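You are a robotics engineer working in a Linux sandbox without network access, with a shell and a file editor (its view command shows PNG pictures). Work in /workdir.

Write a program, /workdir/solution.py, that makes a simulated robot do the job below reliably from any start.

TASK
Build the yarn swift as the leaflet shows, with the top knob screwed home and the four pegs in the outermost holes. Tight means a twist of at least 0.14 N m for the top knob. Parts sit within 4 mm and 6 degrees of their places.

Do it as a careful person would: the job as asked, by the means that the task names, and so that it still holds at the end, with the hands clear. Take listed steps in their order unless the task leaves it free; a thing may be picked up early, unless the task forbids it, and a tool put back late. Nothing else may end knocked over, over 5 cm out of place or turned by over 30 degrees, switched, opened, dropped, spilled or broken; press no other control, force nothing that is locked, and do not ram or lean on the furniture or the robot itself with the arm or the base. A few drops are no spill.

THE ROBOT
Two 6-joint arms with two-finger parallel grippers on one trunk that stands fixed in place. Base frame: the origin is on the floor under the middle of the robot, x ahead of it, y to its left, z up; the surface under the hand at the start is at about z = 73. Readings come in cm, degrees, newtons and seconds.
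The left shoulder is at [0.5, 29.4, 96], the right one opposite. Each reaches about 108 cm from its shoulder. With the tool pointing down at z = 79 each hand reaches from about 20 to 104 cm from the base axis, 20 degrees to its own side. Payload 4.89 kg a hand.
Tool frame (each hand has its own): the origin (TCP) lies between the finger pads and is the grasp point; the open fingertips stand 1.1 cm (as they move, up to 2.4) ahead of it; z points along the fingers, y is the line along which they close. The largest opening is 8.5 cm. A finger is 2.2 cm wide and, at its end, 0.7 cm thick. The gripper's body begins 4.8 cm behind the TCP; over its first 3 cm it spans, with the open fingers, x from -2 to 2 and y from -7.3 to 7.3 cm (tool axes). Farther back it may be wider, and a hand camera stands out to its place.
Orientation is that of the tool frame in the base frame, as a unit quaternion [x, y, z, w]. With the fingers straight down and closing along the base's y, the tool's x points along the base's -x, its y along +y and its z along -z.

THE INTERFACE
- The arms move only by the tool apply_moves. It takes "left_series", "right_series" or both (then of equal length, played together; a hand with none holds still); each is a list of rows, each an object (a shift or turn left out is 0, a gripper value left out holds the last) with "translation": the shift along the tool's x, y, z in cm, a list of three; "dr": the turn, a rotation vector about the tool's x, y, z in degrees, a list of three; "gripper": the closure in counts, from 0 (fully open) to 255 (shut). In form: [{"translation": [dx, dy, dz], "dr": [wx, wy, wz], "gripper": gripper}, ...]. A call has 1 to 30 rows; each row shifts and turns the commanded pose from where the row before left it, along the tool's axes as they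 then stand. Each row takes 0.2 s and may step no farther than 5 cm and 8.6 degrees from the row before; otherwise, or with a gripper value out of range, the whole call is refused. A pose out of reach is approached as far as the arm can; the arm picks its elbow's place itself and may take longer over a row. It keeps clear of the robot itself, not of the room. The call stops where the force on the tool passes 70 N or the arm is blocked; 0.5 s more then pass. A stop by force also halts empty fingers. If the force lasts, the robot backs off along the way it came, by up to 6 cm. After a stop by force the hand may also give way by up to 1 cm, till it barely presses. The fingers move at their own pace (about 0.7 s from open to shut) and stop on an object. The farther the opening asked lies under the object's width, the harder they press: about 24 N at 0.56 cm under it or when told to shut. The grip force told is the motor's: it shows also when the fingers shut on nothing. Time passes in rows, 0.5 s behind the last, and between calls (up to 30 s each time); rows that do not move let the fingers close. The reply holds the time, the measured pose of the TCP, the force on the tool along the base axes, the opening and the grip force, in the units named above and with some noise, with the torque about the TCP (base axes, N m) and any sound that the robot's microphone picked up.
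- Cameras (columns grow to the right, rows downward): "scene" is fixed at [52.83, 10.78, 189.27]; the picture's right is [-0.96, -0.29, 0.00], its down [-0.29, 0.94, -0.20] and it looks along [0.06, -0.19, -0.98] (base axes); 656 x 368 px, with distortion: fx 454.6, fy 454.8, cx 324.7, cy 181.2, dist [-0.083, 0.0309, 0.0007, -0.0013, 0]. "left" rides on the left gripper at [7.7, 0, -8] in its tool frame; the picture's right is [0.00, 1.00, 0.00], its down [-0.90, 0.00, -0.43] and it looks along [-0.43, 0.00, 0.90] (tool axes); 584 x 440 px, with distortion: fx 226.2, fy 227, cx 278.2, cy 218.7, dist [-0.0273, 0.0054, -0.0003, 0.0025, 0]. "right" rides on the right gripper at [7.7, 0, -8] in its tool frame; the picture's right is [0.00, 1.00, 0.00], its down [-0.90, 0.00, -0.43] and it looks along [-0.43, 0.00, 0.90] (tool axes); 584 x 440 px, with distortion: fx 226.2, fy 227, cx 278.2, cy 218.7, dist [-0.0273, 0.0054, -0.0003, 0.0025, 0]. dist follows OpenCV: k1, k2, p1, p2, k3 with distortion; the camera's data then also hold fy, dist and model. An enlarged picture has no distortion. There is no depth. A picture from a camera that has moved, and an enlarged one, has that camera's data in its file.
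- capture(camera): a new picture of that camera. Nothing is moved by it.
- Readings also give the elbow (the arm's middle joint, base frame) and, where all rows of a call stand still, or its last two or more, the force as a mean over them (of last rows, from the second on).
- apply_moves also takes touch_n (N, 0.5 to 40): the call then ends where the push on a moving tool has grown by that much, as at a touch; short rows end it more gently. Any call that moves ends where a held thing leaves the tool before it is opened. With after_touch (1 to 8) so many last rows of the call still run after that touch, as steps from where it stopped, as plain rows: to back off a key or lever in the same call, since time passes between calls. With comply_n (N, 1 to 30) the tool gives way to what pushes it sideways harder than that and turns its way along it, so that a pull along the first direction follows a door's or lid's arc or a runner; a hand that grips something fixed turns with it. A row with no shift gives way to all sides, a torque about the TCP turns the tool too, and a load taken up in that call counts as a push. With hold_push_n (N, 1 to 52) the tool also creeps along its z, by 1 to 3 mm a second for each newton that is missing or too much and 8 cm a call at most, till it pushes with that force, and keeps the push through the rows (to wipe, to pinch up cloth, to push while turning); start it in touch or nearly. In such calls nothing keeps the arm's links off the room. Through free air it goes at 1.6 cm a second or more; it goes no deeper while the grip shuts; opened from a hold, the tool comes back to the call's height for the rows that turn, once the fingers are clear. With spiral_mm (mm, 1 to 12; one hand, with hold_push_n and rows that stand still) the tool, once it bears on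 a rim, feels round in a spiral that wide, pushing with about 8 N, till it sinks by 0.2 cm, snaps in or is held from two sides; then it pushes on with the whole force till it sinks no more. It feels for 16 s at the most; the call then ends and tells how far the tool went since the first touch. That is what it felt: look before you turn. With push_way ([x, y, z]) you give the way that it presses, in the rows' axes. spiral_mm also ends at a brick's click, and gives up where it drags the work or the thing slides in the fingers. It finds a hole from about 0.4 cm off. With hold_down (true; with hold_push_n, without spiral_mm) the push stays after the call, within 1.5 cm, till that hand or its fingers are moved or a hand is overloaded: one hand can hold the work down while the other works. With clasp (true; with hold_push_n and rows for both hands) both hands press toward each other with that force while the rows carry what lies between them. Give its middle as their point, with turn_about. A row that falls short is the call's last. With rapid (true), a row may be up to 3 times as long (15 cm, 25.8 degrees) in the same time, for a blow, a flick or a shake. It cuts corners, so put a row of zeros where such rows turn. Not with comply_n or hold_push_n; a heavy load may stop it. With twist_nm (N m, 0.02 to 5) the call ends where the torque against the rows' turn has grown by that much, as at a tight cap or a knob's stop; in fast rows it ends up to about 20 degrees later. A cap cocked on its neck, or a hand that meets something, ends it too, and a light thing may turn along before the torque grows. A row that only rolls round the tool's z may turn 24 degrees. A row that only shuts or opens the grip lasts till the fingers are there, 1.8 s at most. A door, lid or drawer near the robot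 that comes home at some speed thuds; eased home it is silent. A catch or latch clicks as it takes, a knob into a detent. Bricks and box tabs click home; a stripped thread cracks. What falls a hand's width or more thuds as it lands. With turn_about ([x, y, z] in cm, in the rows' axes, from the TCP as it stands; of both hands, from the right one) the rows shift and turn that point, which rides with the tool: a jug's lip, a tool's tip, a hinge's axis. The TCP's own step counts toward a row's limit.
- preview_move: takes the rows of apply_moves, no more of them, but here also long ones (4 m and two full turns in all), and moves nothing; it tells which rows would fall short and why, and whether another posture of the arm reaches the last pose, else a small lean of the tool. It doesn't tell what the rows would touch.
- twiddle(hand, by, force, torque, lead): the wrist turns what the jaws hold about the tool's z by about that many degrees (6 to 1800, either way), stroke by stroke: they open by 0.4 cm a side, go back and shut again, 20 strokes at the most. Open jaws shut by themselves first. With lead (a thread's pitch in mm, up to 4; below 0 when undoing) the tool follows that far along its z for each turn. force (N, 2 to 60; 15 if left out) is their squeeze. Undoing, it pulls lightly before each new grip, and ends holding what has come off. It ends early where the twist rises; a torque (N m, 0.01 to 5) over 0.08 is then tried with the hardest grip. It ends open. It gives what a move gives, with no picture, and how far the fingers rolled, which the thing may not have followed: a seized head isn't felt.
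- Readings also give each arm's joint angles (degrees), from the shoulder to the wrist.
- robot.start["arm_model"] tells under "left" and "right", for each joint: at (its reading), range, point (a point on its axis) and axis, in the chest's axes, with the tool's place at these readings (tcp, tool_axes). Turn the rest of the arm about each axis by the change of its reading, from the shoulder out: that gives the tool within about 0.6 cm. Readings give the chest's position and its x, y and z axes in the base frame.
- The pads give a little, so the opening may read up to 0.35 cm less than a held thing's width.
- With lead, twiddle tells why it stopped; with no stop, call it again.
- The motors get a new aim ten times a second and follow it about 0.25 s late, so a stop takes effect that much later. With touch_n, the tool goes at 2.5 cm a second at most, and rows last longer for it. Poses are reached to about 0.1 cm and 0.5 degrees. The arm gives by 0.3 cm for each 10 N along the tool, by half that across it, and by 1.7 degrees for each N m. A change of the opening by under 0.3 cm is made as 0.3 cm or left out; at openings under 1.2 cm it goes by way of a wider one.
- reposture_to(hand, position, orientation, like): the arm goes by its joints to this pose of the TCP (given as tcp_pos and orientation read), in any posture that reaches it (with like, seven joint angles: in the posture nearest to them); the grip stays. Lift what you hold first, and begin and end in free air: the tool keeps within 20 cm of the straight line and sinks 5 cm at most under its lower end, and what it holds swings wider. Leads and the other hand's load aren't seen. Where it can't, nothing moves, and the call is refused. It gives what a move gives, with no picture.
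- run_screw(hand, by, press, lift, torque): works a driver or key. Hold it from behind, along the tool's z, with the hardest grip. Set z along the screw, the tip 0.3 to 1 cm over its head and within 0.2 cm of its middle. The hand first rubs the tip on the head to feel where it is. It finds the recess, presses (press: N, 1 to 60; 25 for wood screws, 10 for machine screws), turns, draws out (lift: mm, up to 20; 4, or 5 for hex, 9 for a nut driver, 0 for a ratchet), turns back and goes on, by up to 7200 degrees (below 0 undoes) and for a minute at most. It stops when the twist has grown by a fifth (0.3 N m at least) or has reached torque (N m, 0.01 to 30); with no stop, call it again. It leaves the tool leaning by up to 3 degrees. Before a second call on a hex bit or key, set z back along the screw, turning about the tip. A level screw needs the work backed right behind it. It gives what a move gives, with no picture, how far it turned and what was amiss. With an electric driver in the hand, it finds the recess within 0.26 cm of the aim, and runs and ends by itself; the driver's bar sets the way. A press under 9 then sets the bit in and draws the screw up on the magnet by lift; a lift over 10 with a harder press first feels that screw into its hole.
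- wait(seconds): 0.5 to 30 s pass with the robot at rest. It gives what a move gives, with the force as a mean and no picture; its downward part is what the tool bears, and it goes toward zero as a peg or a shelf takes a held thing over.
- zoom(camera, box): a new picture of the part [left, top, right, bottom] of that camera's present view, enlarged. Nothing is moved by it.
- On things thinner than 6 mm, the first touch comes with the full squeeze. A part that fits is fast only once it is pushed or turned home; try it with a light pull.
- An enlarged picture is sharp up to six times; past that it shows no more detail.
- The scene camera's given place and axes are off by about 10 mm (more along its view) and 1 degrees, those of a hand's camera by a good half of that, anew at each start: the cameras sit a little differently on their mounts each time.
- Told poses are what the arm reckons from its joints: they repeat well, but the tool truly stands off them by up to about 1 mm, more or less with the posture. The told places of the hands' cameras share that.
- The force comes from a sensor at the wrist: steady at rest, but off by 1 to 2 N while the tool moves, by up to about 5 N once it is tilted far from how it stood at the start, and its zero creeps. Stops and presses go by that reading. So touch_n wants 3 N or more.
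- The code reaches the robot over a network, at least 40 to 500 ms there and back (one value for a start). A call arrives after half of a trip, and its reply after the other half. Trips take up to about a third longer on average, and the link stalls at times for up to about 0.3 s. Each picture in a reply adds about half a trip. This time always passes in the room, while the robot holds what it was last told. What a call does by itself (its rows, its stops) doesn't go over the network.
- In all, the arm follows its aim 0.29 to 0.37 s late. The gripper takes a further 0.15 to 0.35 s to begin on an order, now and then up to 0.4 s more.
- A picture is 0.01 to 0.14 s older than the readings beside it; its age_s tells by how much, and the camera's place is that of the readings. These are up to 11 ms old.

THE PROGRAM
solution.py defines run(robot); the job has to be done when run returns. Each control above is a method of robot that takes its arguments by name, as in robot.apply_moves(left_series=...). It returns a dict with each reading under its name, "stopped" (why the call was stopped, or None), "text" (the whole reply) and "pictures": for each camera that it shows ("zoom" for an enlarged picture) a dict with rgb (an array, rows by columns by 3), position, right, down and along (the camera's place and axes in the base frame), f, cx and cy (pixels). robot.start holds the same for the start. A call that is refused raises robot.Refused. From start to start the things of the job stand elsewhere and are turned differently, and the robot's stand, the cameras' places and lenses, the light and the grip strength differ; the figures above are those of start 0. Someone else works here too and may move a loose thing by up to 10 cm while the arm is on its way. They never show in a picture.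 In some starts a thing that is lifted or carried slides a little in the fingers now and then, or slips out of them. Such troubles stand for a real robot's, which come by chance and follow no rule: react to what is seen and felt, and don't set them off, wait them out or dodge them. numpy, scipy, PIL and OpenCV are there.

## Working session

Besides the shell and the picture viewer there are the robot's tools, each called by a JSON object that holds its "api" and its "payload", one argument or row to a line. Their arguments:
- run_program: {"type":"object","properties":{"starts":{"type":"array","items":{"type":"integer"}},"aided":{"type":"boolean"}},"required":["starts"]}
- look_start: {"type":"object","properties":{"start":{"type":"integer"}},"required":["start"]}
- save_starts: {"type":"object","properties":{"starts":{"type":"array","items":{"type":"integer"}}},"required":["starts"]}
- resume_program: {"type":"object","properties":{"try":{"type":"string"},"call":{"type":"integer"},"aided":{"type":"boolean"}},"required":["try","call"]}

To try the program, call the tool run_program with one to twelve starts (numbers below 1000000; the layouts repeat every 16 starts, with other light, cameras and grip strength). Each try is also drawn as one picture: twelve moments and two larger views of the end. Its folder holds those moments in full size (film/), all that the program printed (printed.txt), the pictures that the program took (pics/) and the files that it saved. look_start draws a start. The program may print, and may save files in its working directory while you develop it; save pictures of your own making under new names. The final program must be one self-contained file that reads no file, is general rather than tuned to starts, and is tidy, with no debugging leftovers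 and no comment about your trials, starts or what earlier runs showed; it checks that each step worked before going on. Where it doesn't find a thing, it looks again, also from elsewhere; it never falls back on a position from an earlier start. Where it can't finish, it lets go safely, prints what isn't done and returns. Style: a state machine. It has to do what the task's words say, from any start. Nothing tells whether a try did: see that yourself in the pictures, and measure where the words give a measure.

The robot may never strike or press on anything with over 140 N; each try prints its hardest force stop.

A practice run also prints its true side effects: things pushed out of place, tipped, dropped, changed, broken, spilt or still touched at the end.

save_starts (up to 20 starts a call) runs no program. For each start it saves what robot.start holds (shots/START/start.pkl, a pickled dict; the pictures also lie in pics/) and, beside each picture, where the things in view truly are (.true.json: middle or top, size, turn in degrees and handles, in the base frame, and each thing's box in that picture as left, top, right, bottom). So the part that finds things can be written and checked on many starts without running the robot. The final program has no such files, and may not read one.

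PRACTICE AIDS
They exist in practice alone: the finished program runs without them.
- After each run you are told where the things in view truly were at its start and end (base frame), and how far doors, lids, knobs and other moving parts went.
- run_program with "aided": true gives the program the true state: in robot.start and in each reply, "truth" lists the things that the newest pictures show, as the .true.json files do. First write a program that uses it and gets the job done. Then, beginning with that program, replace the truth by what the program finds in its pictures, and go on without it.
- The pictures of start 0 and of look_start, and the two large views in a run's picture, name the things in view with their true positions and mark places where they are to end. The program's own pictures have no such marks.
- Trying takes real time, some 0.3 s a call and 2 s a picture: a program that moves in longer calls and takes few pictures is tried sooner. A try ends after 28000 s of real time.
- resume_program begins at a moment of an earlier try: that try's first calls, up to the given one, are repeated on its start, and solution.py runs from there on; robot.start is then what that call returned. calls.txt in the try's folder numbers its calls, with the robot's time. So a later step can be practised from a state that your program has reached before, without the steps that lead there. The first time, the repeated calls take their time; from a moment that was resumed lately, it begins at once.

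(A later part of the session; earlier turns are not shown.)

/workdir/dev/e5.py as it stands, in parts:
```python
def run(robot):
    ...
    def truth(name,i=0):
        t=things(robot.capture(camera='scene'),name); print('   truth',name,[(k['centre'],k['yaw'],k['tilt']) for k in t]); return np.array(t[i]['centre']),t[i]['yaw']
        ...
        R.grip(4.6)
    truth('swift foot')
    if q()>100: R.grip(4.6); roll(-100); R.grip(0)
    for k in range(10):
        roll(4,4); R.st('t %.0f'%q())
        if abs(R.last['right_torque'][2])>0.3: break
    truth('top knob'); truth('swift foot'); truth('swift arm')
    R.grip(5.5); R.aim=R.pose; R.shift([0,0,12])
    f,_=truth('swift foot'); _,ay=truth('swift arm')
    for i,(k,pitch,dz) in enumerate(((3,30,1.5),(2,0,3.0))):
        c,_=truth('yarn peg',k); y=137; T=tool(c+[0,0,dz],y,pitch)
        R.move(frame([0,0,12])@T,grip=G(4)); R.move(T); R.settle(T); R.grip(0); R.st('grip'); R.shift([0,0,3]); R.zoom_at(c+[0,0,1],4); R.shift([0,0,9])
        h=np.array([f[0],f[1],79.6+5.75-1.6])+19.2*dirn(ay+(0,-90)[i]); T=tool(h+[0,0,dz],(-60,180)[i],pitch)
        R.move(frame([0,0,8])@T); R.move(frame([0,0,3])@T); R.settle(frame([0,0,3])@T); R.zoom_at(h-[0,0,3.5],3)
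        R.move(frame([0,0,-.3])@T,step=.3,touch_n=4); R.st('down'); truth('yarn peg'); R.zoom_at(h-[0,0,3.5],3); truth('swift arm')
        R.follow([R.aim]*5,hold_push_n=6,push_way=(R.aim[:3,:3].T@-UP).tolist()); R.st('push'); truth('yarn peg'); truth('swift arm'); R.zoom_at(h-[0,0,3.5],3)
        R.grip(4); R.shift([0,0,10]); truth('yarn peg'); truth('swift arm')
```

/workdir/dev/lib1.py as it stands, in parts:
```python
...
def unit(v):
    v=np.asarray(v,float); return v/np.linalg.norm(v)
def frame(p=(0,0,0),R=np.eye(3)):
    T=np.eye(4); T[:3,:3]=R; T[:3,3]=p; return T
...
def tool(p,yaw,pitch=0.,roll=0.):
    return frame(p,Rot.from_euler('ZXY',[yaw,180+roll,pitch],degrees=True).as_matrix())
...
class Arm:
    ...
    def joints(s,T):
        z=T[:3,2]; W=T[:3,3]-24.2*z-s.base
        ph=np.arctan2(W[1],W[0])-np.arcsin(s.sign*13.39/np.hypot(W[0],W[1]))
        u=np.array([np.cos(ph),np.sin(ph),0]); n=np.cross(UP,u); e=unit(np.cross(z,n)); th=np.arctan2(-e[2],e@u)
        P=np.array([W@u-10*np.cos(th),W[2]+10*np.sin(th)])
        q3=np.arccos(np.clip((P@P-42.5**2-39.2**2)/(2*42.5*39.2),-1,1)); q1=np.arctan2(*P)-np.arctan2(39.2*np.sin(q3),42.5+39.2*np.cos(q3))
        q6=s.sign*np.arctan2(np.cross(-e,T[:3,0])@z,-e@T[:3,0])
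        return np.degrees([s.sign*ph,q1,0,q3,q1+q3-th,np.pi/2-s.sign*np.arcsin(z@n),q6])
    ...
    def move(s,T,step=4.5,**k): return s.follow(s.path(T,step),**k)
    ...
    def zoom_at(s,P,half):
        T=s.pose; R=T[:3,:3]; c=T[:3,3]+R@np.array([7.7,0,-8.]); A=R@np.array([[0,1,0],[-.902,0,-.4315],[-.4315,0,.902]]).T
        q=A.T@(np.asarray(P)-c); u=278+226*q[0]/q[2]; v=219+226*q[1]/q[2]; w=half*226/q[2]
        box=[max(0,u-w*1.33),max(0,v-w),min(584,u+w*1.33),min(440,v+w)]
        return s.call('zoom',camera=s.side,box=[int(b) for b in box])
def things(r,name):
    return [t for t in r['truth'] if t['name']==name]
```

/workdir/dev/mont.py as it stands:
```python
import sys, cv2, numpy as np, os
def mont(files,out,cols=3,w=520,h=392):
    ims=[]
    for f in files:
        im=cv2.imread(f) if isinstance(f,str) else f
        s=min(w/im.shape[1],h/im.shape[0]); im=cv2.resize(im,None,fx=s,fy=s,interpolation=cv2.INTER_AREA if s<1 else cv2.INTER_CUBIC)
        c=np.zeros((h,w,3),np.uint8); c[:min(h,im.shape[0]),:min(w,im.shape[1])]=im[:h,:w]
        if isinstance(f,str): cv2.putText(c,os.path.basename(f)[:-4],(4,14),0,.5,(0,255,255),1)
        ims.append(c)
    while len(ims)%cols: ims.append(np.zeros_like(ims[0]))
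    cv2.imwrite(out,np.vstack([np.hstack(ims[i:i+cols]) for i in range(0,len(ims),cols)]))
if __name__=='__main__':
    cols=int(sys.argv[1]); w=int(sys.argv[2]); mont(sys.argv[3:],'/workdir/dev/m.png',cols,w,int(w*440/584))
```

{"api": "resume_program", "payload": {
  "try": "006_start0",
  "call": 145,
  "aided": true
}}

```text
start 0: the program crashed; ended at 327 s after 4 calls; force stops 0; side effects: swift knob is still touched; picture: runs/007_start0/film.png
truly, at the start (base frame, cm): swift foot middle [74.1, -0.8, 76.8], turned -100.0 degrees; cross foot middle [45.8, -23.4, 74.9], turned -43.0 degrees; spacer middle [43.7, -30.2, 74.9], turned 37.0 degrees; brass washer middle [40.7, -25.9, 74.9], turned -133.0 degrees; swift arm middle [94.2, 11.3, 75.5], turned -48.0 degrees; swift arm middle [99.2, 15.7, 75.5], turned -48.0 degrees; yarn peg middle [29.3, -22.8, 79.7], turned -133.0 degrees; yarn peg middle [33.7, -26.9, 79.7], turned -133.0 degrees; yarn peg middle [38.1, -31.0, 79.7], turned -133.0 degrees; yarn peg middle [42.5, -35.1, 79.7], turned -133.0 degrees; top knob middle [51.2, -40.5, 75.2], turned 48.0 degrees; parts board middle [41.8, -27.6, 74.3], turned -133.0 degrees
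truly, at the end (base frame, cm): swift foot middle [74.2, -1.0, 76.8], turned -104.0 degrees; cross foot middle [74.1, -1.0, 74.2], turned -13.0 degrees; spacer middle [74.2, -1.0, 76.3], turned 32.0 degrees; brass washer middle [74.2, -1.0, 77.6], turned -152.0 degrees; swift arm middle [74.2, -1.0, 78.7], turned -59.0 degrees; swift arm middle [74.2, -1.0, 78.7], turned -149.0 degrees; yarn peg middle [29.5, -22.6, 79.7], turned -122.0 degrees; yarn peg middle [33.8, -26.7, 79.7], turned -120.0 degrees; yarn peg middle [38.2, -30.9, 79.7], turned -125.0 degrees; yarn peg middle [42.6, -35.0, 79.7], turned -130.0 degrees; top knob middle [74.3, -1.0, 81.3], turned 134.0 degrees; parts board middle [96.7, 13.5, 73.8], turned -138.0 degrees; leaflet middle [84.2, -35.9, 86.3], turned -139.0 degrees; parts board middle [42.0, -27.6, 74.3], turned -133.0 degrees
grip 316.1 [74.49, -0.99, 83.69] F [-0.3, 0.0, -0.3] M [0.05, -0.01, 0.01] w 3.59 23.9 {}
turn 160 326.5 [74.44, -0.98, 83.6] F [1.0, -0.1, -1.4] M [-0.09, -0.05, 0.02] w 3.59 23.7 {}
   truth top knob []
Traceback (most recent call last):
  File "solution.py", line 82, in run
    roll(-160-q()); R.grip(0); R.st('grip'); r=roll(320,12,0.1,twist_nm=0.08); R.st('turn %.0f'%q()); truth('top knob')
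                                                                                                      ~~~~~^^^^^^^^^^^^
  File "solution.py", line 73, in truth
    t=things(robot.capture(camera='scene'),name); print('   truth',name,[(k['centre'],k['yaw'],k['tilt']) for k in t]); return np.array(t[i]['centre']),t[i]['yaw']
                                                                                                                                        ~^^^
IndexError: list index out of range
```

```bash
cd /workdir; d=$(ls -d runs/* | tail -1); cut -c1-170 $d/printed.txt | head -34; python3 dev/mont.py 4 400 $d/pics/*_zoom.png
```

```text
grip 316.1 [74.49, -0.99, 83.69] F [-0.3, 0.0, -0.3] M [0.05, -0.01, 0.01] w 3.59 23.9 {}
turn 160 326.5 [74.44, -0.98, 83.6] F [1.0, -0.1, -1.4] M [-0.09, -0.05, 0.02] w 3.59 23.7 {}
   truth top knob []
Traceback (most recent call last):
  File "solution.py", line 82, in run
    roll(-160-q()); R.grip(0); R.st('grip'); r=roll(320,12,0.1,twist_nm=0.08); R.st('turn %.0f'%q()); truth('top knob')
                                                                                                      ~~~~~^^^^^^^^^^^^
  File "solution.py", line 73, in truth
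    t=things(robot.capture(camera='scene'),name); print('   truth',name,[(k['centre'],k['yaw'],k['tilt']) for k in t]); return np.array(t[i]['centre']),t[i]['yaw']
                                                                                                                                        ~^^^
IndexError: list index out of range[ WARN:0@0.008] global loadsave.cpp:275 findDecoder imread_('runs/007_start0/pics/*_zoom.png'): can't open/read file: check file path/integrity
Traceback (most recent call last):
  File "/workdir/dev/mont.py", line 13, in <module>
    cols=int(sys.argv[1]); w=int(sys.argv[2]); mont(sys.argv[3:],'/workdir/dev/m.png',cols,w,int(w*440/584))
                                               ~~~~^^^^^^^^^^^^^^^^^^^^^^^^^^^^^^^^^^^^^^^^^^^^^^^^^^^^^^^^^
  File "/workdir/dev/mont.py", line 6, in mont
    s=min(w/im.shape[1],h/im.shape[0]); im=cv2.resize(im,None,fx=s,fy=s,interpolation=cv2.INTER_AREA if s<1 else cv2.INTER_CUBIC)
            ^^^^^^^^
AttributeError: 'NoneType' object has no attribute 'shape'
```

View /workdir/dev/m.png

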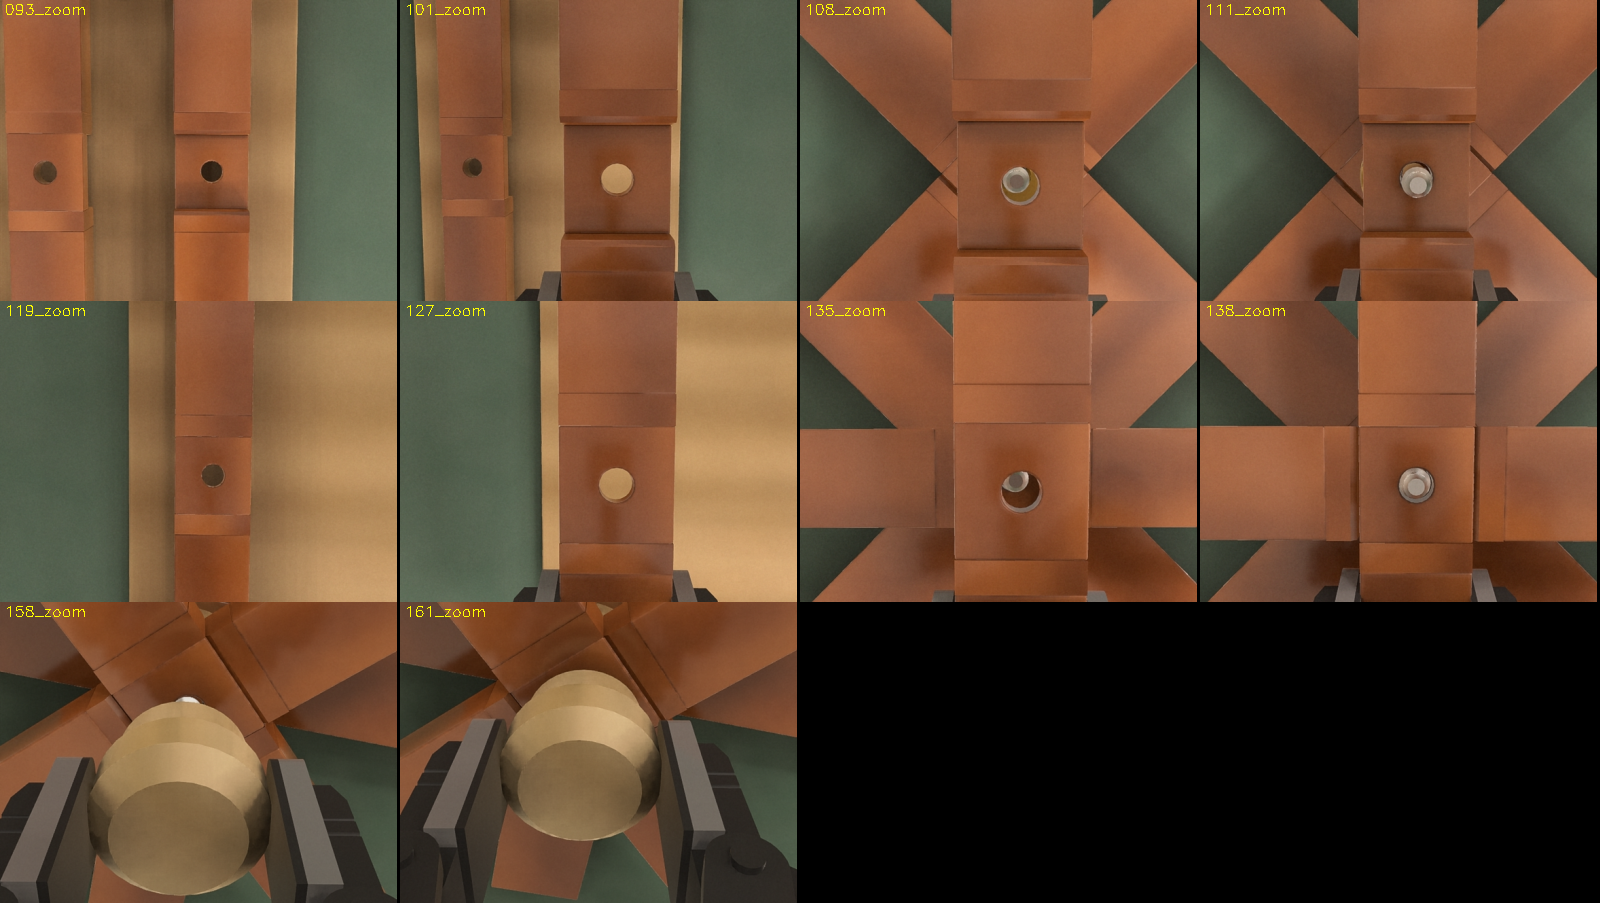

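```bash
cd /workdir && python3 - << 'EOF'
s=open('dev/e5.py').read()
s=s.replace("""t=things(robot.capture(camera='scene'),name); print('   truth',name,[(k['centre'],k['yaw'],k['tilt']) for k in t]); return np.array(t[i]['centre']),t[i]['yaw']""",
"""t=things(robot.capture(camera='scene'),name) or things(robot.capture(camera='right'),name); print('   truth',name,[(k['centre'],k['yaw'],k['tilt']) for k in t])
        if len(t)>i: return np.array(t[i]['centre']),t[i]['yaw']""")
s=s.replace("    f,_=truth('swift foot'); _,ay","    R.move(tool([45,-35,100],180)); f,_=truth('swift foot'); _,ay")
s=s.replace("c,_=truth('yarn peg',k);","c=np.array([[38.2, -30.9, 79.7],[42.6, -35.0, 79.7]][k-2]);")
open('dev/e5.py','w').write(s)
EOF
cat dev/lib1.py dev/e5.py > solution.py
```

```text
(no output)
```

{"api": "resume_program", "payload": {
  "try": "006_start0",
  "call": 145,
  "aided": true
}}

```text
start 0: the program ran to its end; ended at 432 s after 83 calls; force stops 0; side effects: none; picture: runs/008_start0/film.png
truly, at the start (base frame, cm): swift foot middle [74.1, -0.8, 76.8], turned -100.0 degrees; cross foot middle [45.8, -23.4, 74.9], turned -43.0 degrees; spacer middle [43.7, -30.2, 74.9], turned 37.0 degrees; brass washer middle [40.7, -25.9, 74.9], turned -133.0 degrees; swift arm middle [94.2, 11.3, 75.5], turned -48.0 degrees; swift arm middle [99.2, 15.7, 75.5], turned -48.0 degrees; yarn peg middle [29.3, -22.8, 79.7], turned -133.0 degrees; yarn peg middle [33.7, -26.9, 79.7], turned -133.0 degrees; yarn peg middle [38.1, -31.0, 79.7], turned -133.0 degrees; yarn peg middle [42.5, -35.1, 79.7], turned -133.0 degrees; top knob middle [51.2, -40.5, 75.2], turned 48.0 degrees; parts board middle [41.8, -27.6, 74.3], turned -133.0 degrees
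truly, at the end (base frame, cm): swift foot middle [74.4, -0.5, 76.8], turned -113.0 degrees; cross foot middle [74.4, -0.5, 74.1], turned -22.0 degrees; swift arm middle [74.4, -0.5, 78.7], turned -68.0 degrees; swift arm middle [74.4, -0.5, 78.7], turned -158.0 degrees; yarn peg middle [29.4, -22.6, 79.7], turned -122.0 degrees; yarn peg middle [33.8, -26.7, 79.7], turned -120.0 degrees; yarn peg middle [45.7, -5.4, 73.9], turned -84.0 degrees; yarn peg middle [81.8, -17.6, 73.9], turned -74.0 degrees; top knob middle [74.4, -0.5, 81.1], turned 78.0 degrees; parts board middle [42.0, -27.6, 74.3], turned -133.0 degrees; leaflet middle [84.2, -35.9, 86.3], turned -139.0 degrees
p knob [([74.5, -0.6, 81.1], 78.0, 1)]
   truth swift foot [([74.4, -0.6, 76.8], -113.0, 1)]
   truth swift arm [([74.4, -0.6, 78.7], -68.0, 0), ([74.4, -0.5, 78.7], -158.0, 180)]
   truth swift foot [([74.4, -0.5, 76.8], -113.0, 0)]
   truth swift arm [([74.4, -0.5, 78.7], -68.0, 0), ([74.4, -0.5, 78.7], -158.0, 180)]
grip 377.0 [42.61, -34.99, 81.21] F [-1.8, 0.6, 0.9] M [-0.13, -0.27, -0.08] w 1.51 23.8 {}
STOP apply_moves stopped in row 11 (right hand): the force on the tool changed by as much as was 
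down 392.5 [81.62, -18.21, 85.81] F [2.8, -0.3, 1.9] M [0.02, 0.24, -0.12] w 1.51 23.6 {}
   truth yarn peg [([29.5, -22.6, 79.7], -122.0, 0), ([33.8, -26.7, 79.7], -120.0, 0), ([38.2, -30.9, 79.7], -125.0, 0), ([81.6, -18.2, 84.3], 34.0, 1)]
   truth swift arm [([74.4, -0.6, 78.7], -68.0, 3), ([74.4, -0.6, 78.7], -158.0, 177)]
push 395.3 [81.61, -18.22, 85.62] F [2.6, -1.0, 4.1] M [-0.03, 0.21, -0.09] w 1.48 23.7 {}
   truth yarn peg [([29.5, -22.6, 79.7], -122.0, 0), ([33.8, -26.7, 79.7], -120.0, 0), ([38.2, -30.9, 79.7], -125.0, 0), ([81.6, -18.3, 84.2], 34.0, 1)]
   truth swift arm [([74.4, -0.6, 78.8], -68.0, 4), ([74.4, -0.6, 78.8], -158.0, 177)]
   truth yarn peg [([29.5, -22.6, 79.7], -122.0, 0), ([33.8, -26.7, 79.7], -120.0, 0), ([38.2, -30.9, 79.7], -125.0, 0), ([81.8, -17.6, 73.9], -74.0, 88)]
   truth swift arm [([74.4, -0.5, 78.7], -68.0, 0), ([74.4, -0.5, 78.7], -158.0, 180)]
grip 411.6 [38.16, -30.97, 82.69] F [0.2, 0.3, -0.5] M [-0.05, 0.01, 0.02] w 1.72 23.5 {}
STOP apply_moves stopped in row 11 (right hand): the force on the tool changed by as much as was 
down 424.4 [56.64, -7.69, 87.22] F [-0.2, -0.4, 2.1] M [0.06, -0.01, -0.01] w 1.72 23.3 {}
   truth yarn peg [([29.5, -22.6, 79.7], -122.0, 0), ([33.8, -26.7, 79.7], -120.0, 0), ([56.6, -7.7, 84.3], -81.0, 0), ([81.8, -17.6, 73.9], -74.0, 88)]
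   truth swift arm [([74.4, -0.5, 78.7], -68.0, 1), ([74.4, -0.5, 78.7], -158.0, 177)]
push 427.0 [56.61, -7.69, 87.1] F [0.1, -0.7, 4.4] M [0.07, 0.13, 0.0] w 1.72 22.6 {}
   truth yarn peg [([29.5, -22.6, 79.7], -122.0, 0), ([33.8, -26.7, 79.7], -120.0, 0), ([56.6, -7.7, 84.2], -81.0, 0), ([81.8, -17.6, 73.9], -74.0, 88)]
   truth swift arm [([74.4, -0.5, 78.7], -68.0, 2), ([74.4, -0.5, 78.7], -158.0, 176)]
   truth yarn peg [([29.4, -22.6, 79.7], -122.0, 0), ([33.8, -26.7, 79.7], -120.0, 0), ([45.7, -5.4, 73.9], -84.0, 88), ([81.8, -17.6, 73.9], -74.0, 88)]
   truth swift arm [([74.4, -0.5, 78.7], -68.0, 0), ([74.4, -0.5, 78.7], -158.0, 180)]
```

```bash
cd /workdir; d=$(ls -d runs/* | tail -1); cut -c1-170 $d/printed.txt | head -34; python3 dev/mont.py 4 400 $d/pics/*_zoom.png
```

```text
grip 316.1 [74.49, -0.99, 83.69] F [-0.3, 0.0, -0.3] M [0.05, -0.01, 0.01] w 3.59 23.9 {}
turn 160 326.5 [74.44, -0.98, 83.6] F [1.0, -0.1, -1.4] M [-0.09, -0.05, 0.02] w 3.59 23.7 {}
   truth top knob [([74.3, -1.0, 81.3], 134.0, 2)]
grip 335.2 [74.49, -0.98, 83.69] F [0.2, -0.1, 0.6] M [0.07, 0.01, 0.02] w 3.59 23.5 {}
turn 160 343.2 [74.48, -0.97, 83.63] F [0.9, -0.3, -2.2] M [-0.11, -0.04, 0.01] w 3.59 23.8 {}
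   truth top knob [([74.2, -1.2, 81.2], 174.0, 1)]
grip 351.2 [74.52, -1.02, 83.66] F [-0.5, -0.5, 0.7] M [0.08, -0.08, -0.02] w 3.56 23.8 {}
STOP apply_moves stopped in row 8 (right hand): the torque grew by the amount asked; the commande
turn -90 354.1 [74.46, -0.96, 83.65] F [1.1, 2.3, -0.1] M [0.05, -0.08, -0.09] w 3.56 23.9 {}
   truth top knob [([74.3, -0.6, 81.1], 105.0, 1)]
   truth swift foot [([74.2, -0.5, 76.8], -111.0, 1)]
t -88 355.7 [74.5, -0.99, 83.65] F [-0.1, 2.2, 0.2] M [0.14, -0.13, 0.08] w 3.56 24.0 {}
t -84 356.8 [74.45, -1.01, 83.65] F [0.2, 2.6, 0.3] M [0.05, -0.02, 0.16] w 3.56 23.8 {}
t -80 357.8 [74.43, -1.02, 83.65] F [-0.3, 2.3, 0.3] M [0.04, 0.04, 0.17] w 3.56 24.0 {}
t -76 358.9 [74.44, -1.03, 83.65] F [-0.5, 0.2, -0.5] M [0.01, -0.03, 0.21] w 3.56 23.4 {}
t -72 359.9 [74.41, -1.03, 83.65] F [-0.3, -0.1, 0.3] M [-0.01, 0.11, 0.28] w 3.56 23.5 {}
t -68 361.0 [74.37, -1.06, 83.64] F [-1.3, -0.1, 0.1] M [-0.02, 0.0, 0.27] w 3.56 23.7 {}
t -64 362.0 [74.48, -1.01, 83.64] F [2.0, 0.3, 0.3] M [-0.01, -0.14, 0.37] w 3.56 23.8 {}
   truth top knob [([74.5, -0.6, 81.1], 78.0, 1)]
   truth swift foot [([74.4, -0.6, 76.8], -113.0, 1)]
   truth swift arm [([74.4, -0.6, 78.7], -68.0, 0), ([74.4, -0.5, 78.7], -158.0, 180)]
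   truth swift foot [([74.4, -0.5, 76.8], -113.0, 0)]
   truth swift arm [([74.4, -0.5, 78.7], -68.0, 0), ([74.4, -0.5, 78.7], -158.0, 180)]
grip 377.0 [42.61, -34.99, 81.21] F [-1.8, 0.6, 0.9] M [-0.13, -0.27, -0.08] w 1.51 23.8 {}
STOP apply_moves stopped in row 11 (right hand): the force on the tool changed by as much as was 
down 392.5 [81.62, -18.21, 85.81] F [2.8, -0.3, 1.9] M [0.02, 0.24, -0.12] w 1.51 23.6 {}
   truth yarn peg [([29.5, -22.6, 79.7], -122.0, 0), ([33.8, -26.7, 79.7], -120.0, 0), ([38.2, -30.9, 79.7], -125.0, 0), ([81.6, -18.2, 84.3], 34.0, 1)]
   truth swift arm [([74.4, -0.6, 78.7], -68.0, 3), ([74.4, -0.6, 78.7], -158.0, 177)]
push 395.3 [81.61, -18.22, 85.62] F [2.6, -1.0, 4.1] M [-0.03, 0.21, -0.09] w 1.48 23.7 {}
   truth yarn peg [([29.5, -22.6, 79.7], -122.0, 0), ([33.8, -26.7, 79.7], -120.0, 0), ([38.2, -30.9, 79.7], -125.0, 0), ([81.6, -18.3, 84.2], 34.0, 1)]
   truth swift arm [([74.4, -0.6, 78.8], -68.0, 4), ([74.4, -0.6, 78.8], -158.0, 177)]
   truth yarn peg [([29.5, -22.6, 79.7], -122.0, 0), ([33.8, -26.7, 79.7], -120.0, 0), ([38.2, -30.9, 79.7], -125.0, 0), ([81.8, -17.6, 73.9], -74.0, 88)]
   truth swift arm [([74.4, -0.5, 78.7], -68.0, 0), ([74.4, -0.5, 78.7], -158.0, 180)]
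grip 411.6 [38.16, -30.97, 82.69] F [0.2, 0.3, -0.5] M [-0.05, 0.01, 0.02] w 1.72 23.5 {}
```

View /workdir/dev/m.png

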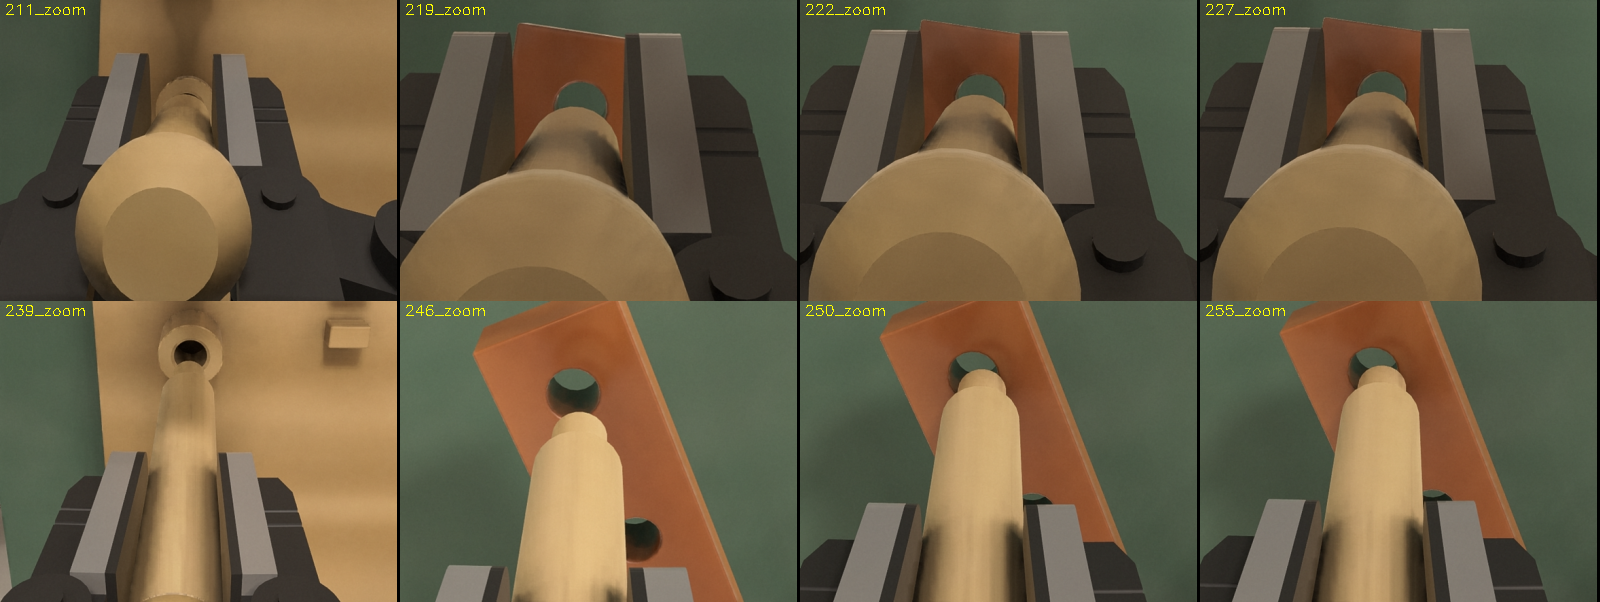

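```bash
cd /workdir && cat > dev/e6.py << 'EOF'
def run(robot):
    L=Arm(robot,'left'); R=Arm(robot,'right'); log=[]
    def keep(tag,r,arm=None):
        p=r['pictures']['zoom']; log.append(dict(tag=tag,pic={k:v for k,v in p.items() if k!='rgb'},png=cv2.imencode('.png',p['rgb'])[1],truth=r['truth'],side=arm and arm.side,
            tool=arm and arm.pose,width=arm and arm.last[arm.side+'_grip_width']))
    known={}
    def tr(name):
        for r in [robot.start]+log:
            t=things(r,name)
            if len(t)>=len(known.get(name,[0])): known[name]=t
        return known[name]
    def dirn(y): return np.array([np.cos(np.radians(y)),np.sin(np.radians(y)),0])
    def ok(a,T): q=a.joints(T); return q[3]>25 and abs(q[6])<165
    def lookpose(P,yaw,pitch,dist):
        T=tool([0,0,0],yaw,pitch); ray=T[:3,:3]@unit([-.3,0,.95]); T[:3,3]=np.asarray(P)-ray*dist-T[:3,:3]@[7.7,0,-8]; return T
    park={'left':tool([36,48,108],180),'right':tool([36,-48,108],180)}
    for a in (L,R): a.move(frame([0,0,108-a.aim[2,3]])@a.aim); a.move(park[a.side])
    keep('scene',robot.zoom(camera='scene',box=[0,0,656,368]))
    for box in ([0,0,380,214],[276,0,656,214],[0,154,380,368],[276,154,656,368]): keep('tile',robot.zoom(camera='scene',box=box))
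    f=np.array(tr('swift foot')[0]['centre']); f[2]=75
    for a in (L,R):
        u=np.degrees(np.arctan2(*(f-a.base)[[1,0]]))
        if np.linalg.norm((f-a.base)[:2])<88:
            a.move(tool([f[0]-8,f[1],104],u+180)); keep('high',robot.zoom(camera=a.side,box=[0,0,584,440]),a); f=np.array(tr('swift foot')[0]['centre']); f[2]=75
            for dy,pitch in ((0,0),(-110,0),(110,0),(60,25),(0,-15)):
                T=lookpose(f,u+180+dy,pitch,27)
                if ok(a,T):
                    a.move(T); keep('cal',a.zoom_at(f,12),a); f=np.array(tr('swift foot')[0]['centre']); f[2]=75
            a.move(frame([0,0,12])@a.aim)
        names=['swift arm'] if a is L else ['cross foot','spacer','brass washer','top knob','yarn peg']
        if a is R:
            c=np.array(tr('brass washer')[0]['centre'])
            for dy in (-40,40):
                a.move(lookpose(c,180+dy,10,38)); keep('board',a.zoom_at(c,22),a)
        for name in names:
            for i in range(len(tr(name)) if name!='yarn peg' else 1):
                c=np.array(tr(name)[i]['centre']); u=np.degrees(np.arctan2(*(c-a.base)[[1,0]]))
                for dy in (-45,45):
                    for pitch in (0,-15,-25):
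                        T=lookpose(c,u+180+dy,pitch,26 if name!='swift arm' else 30)
                        if ok(a,T):
                            a.move(T); keep(name,a.zoom_at(c,{'swift arm':20,'cross foot':12,'yarn peg':9}.get(name,4.5)),a); break
        a.move(frame([0,0,106-a.aim[2,3]])@a.aim); a.move(park[a.side])
    pickle.dump(dict(log=log,start={k:{a:b for a,b in v.items() if a!='rgb'} for k,v in robot.start['pictures'].items()}),open('data.pkl','wb'))
EOF
cat dev/lib1.py dev/e6.py > solution.py
```

```text
(no output)
```

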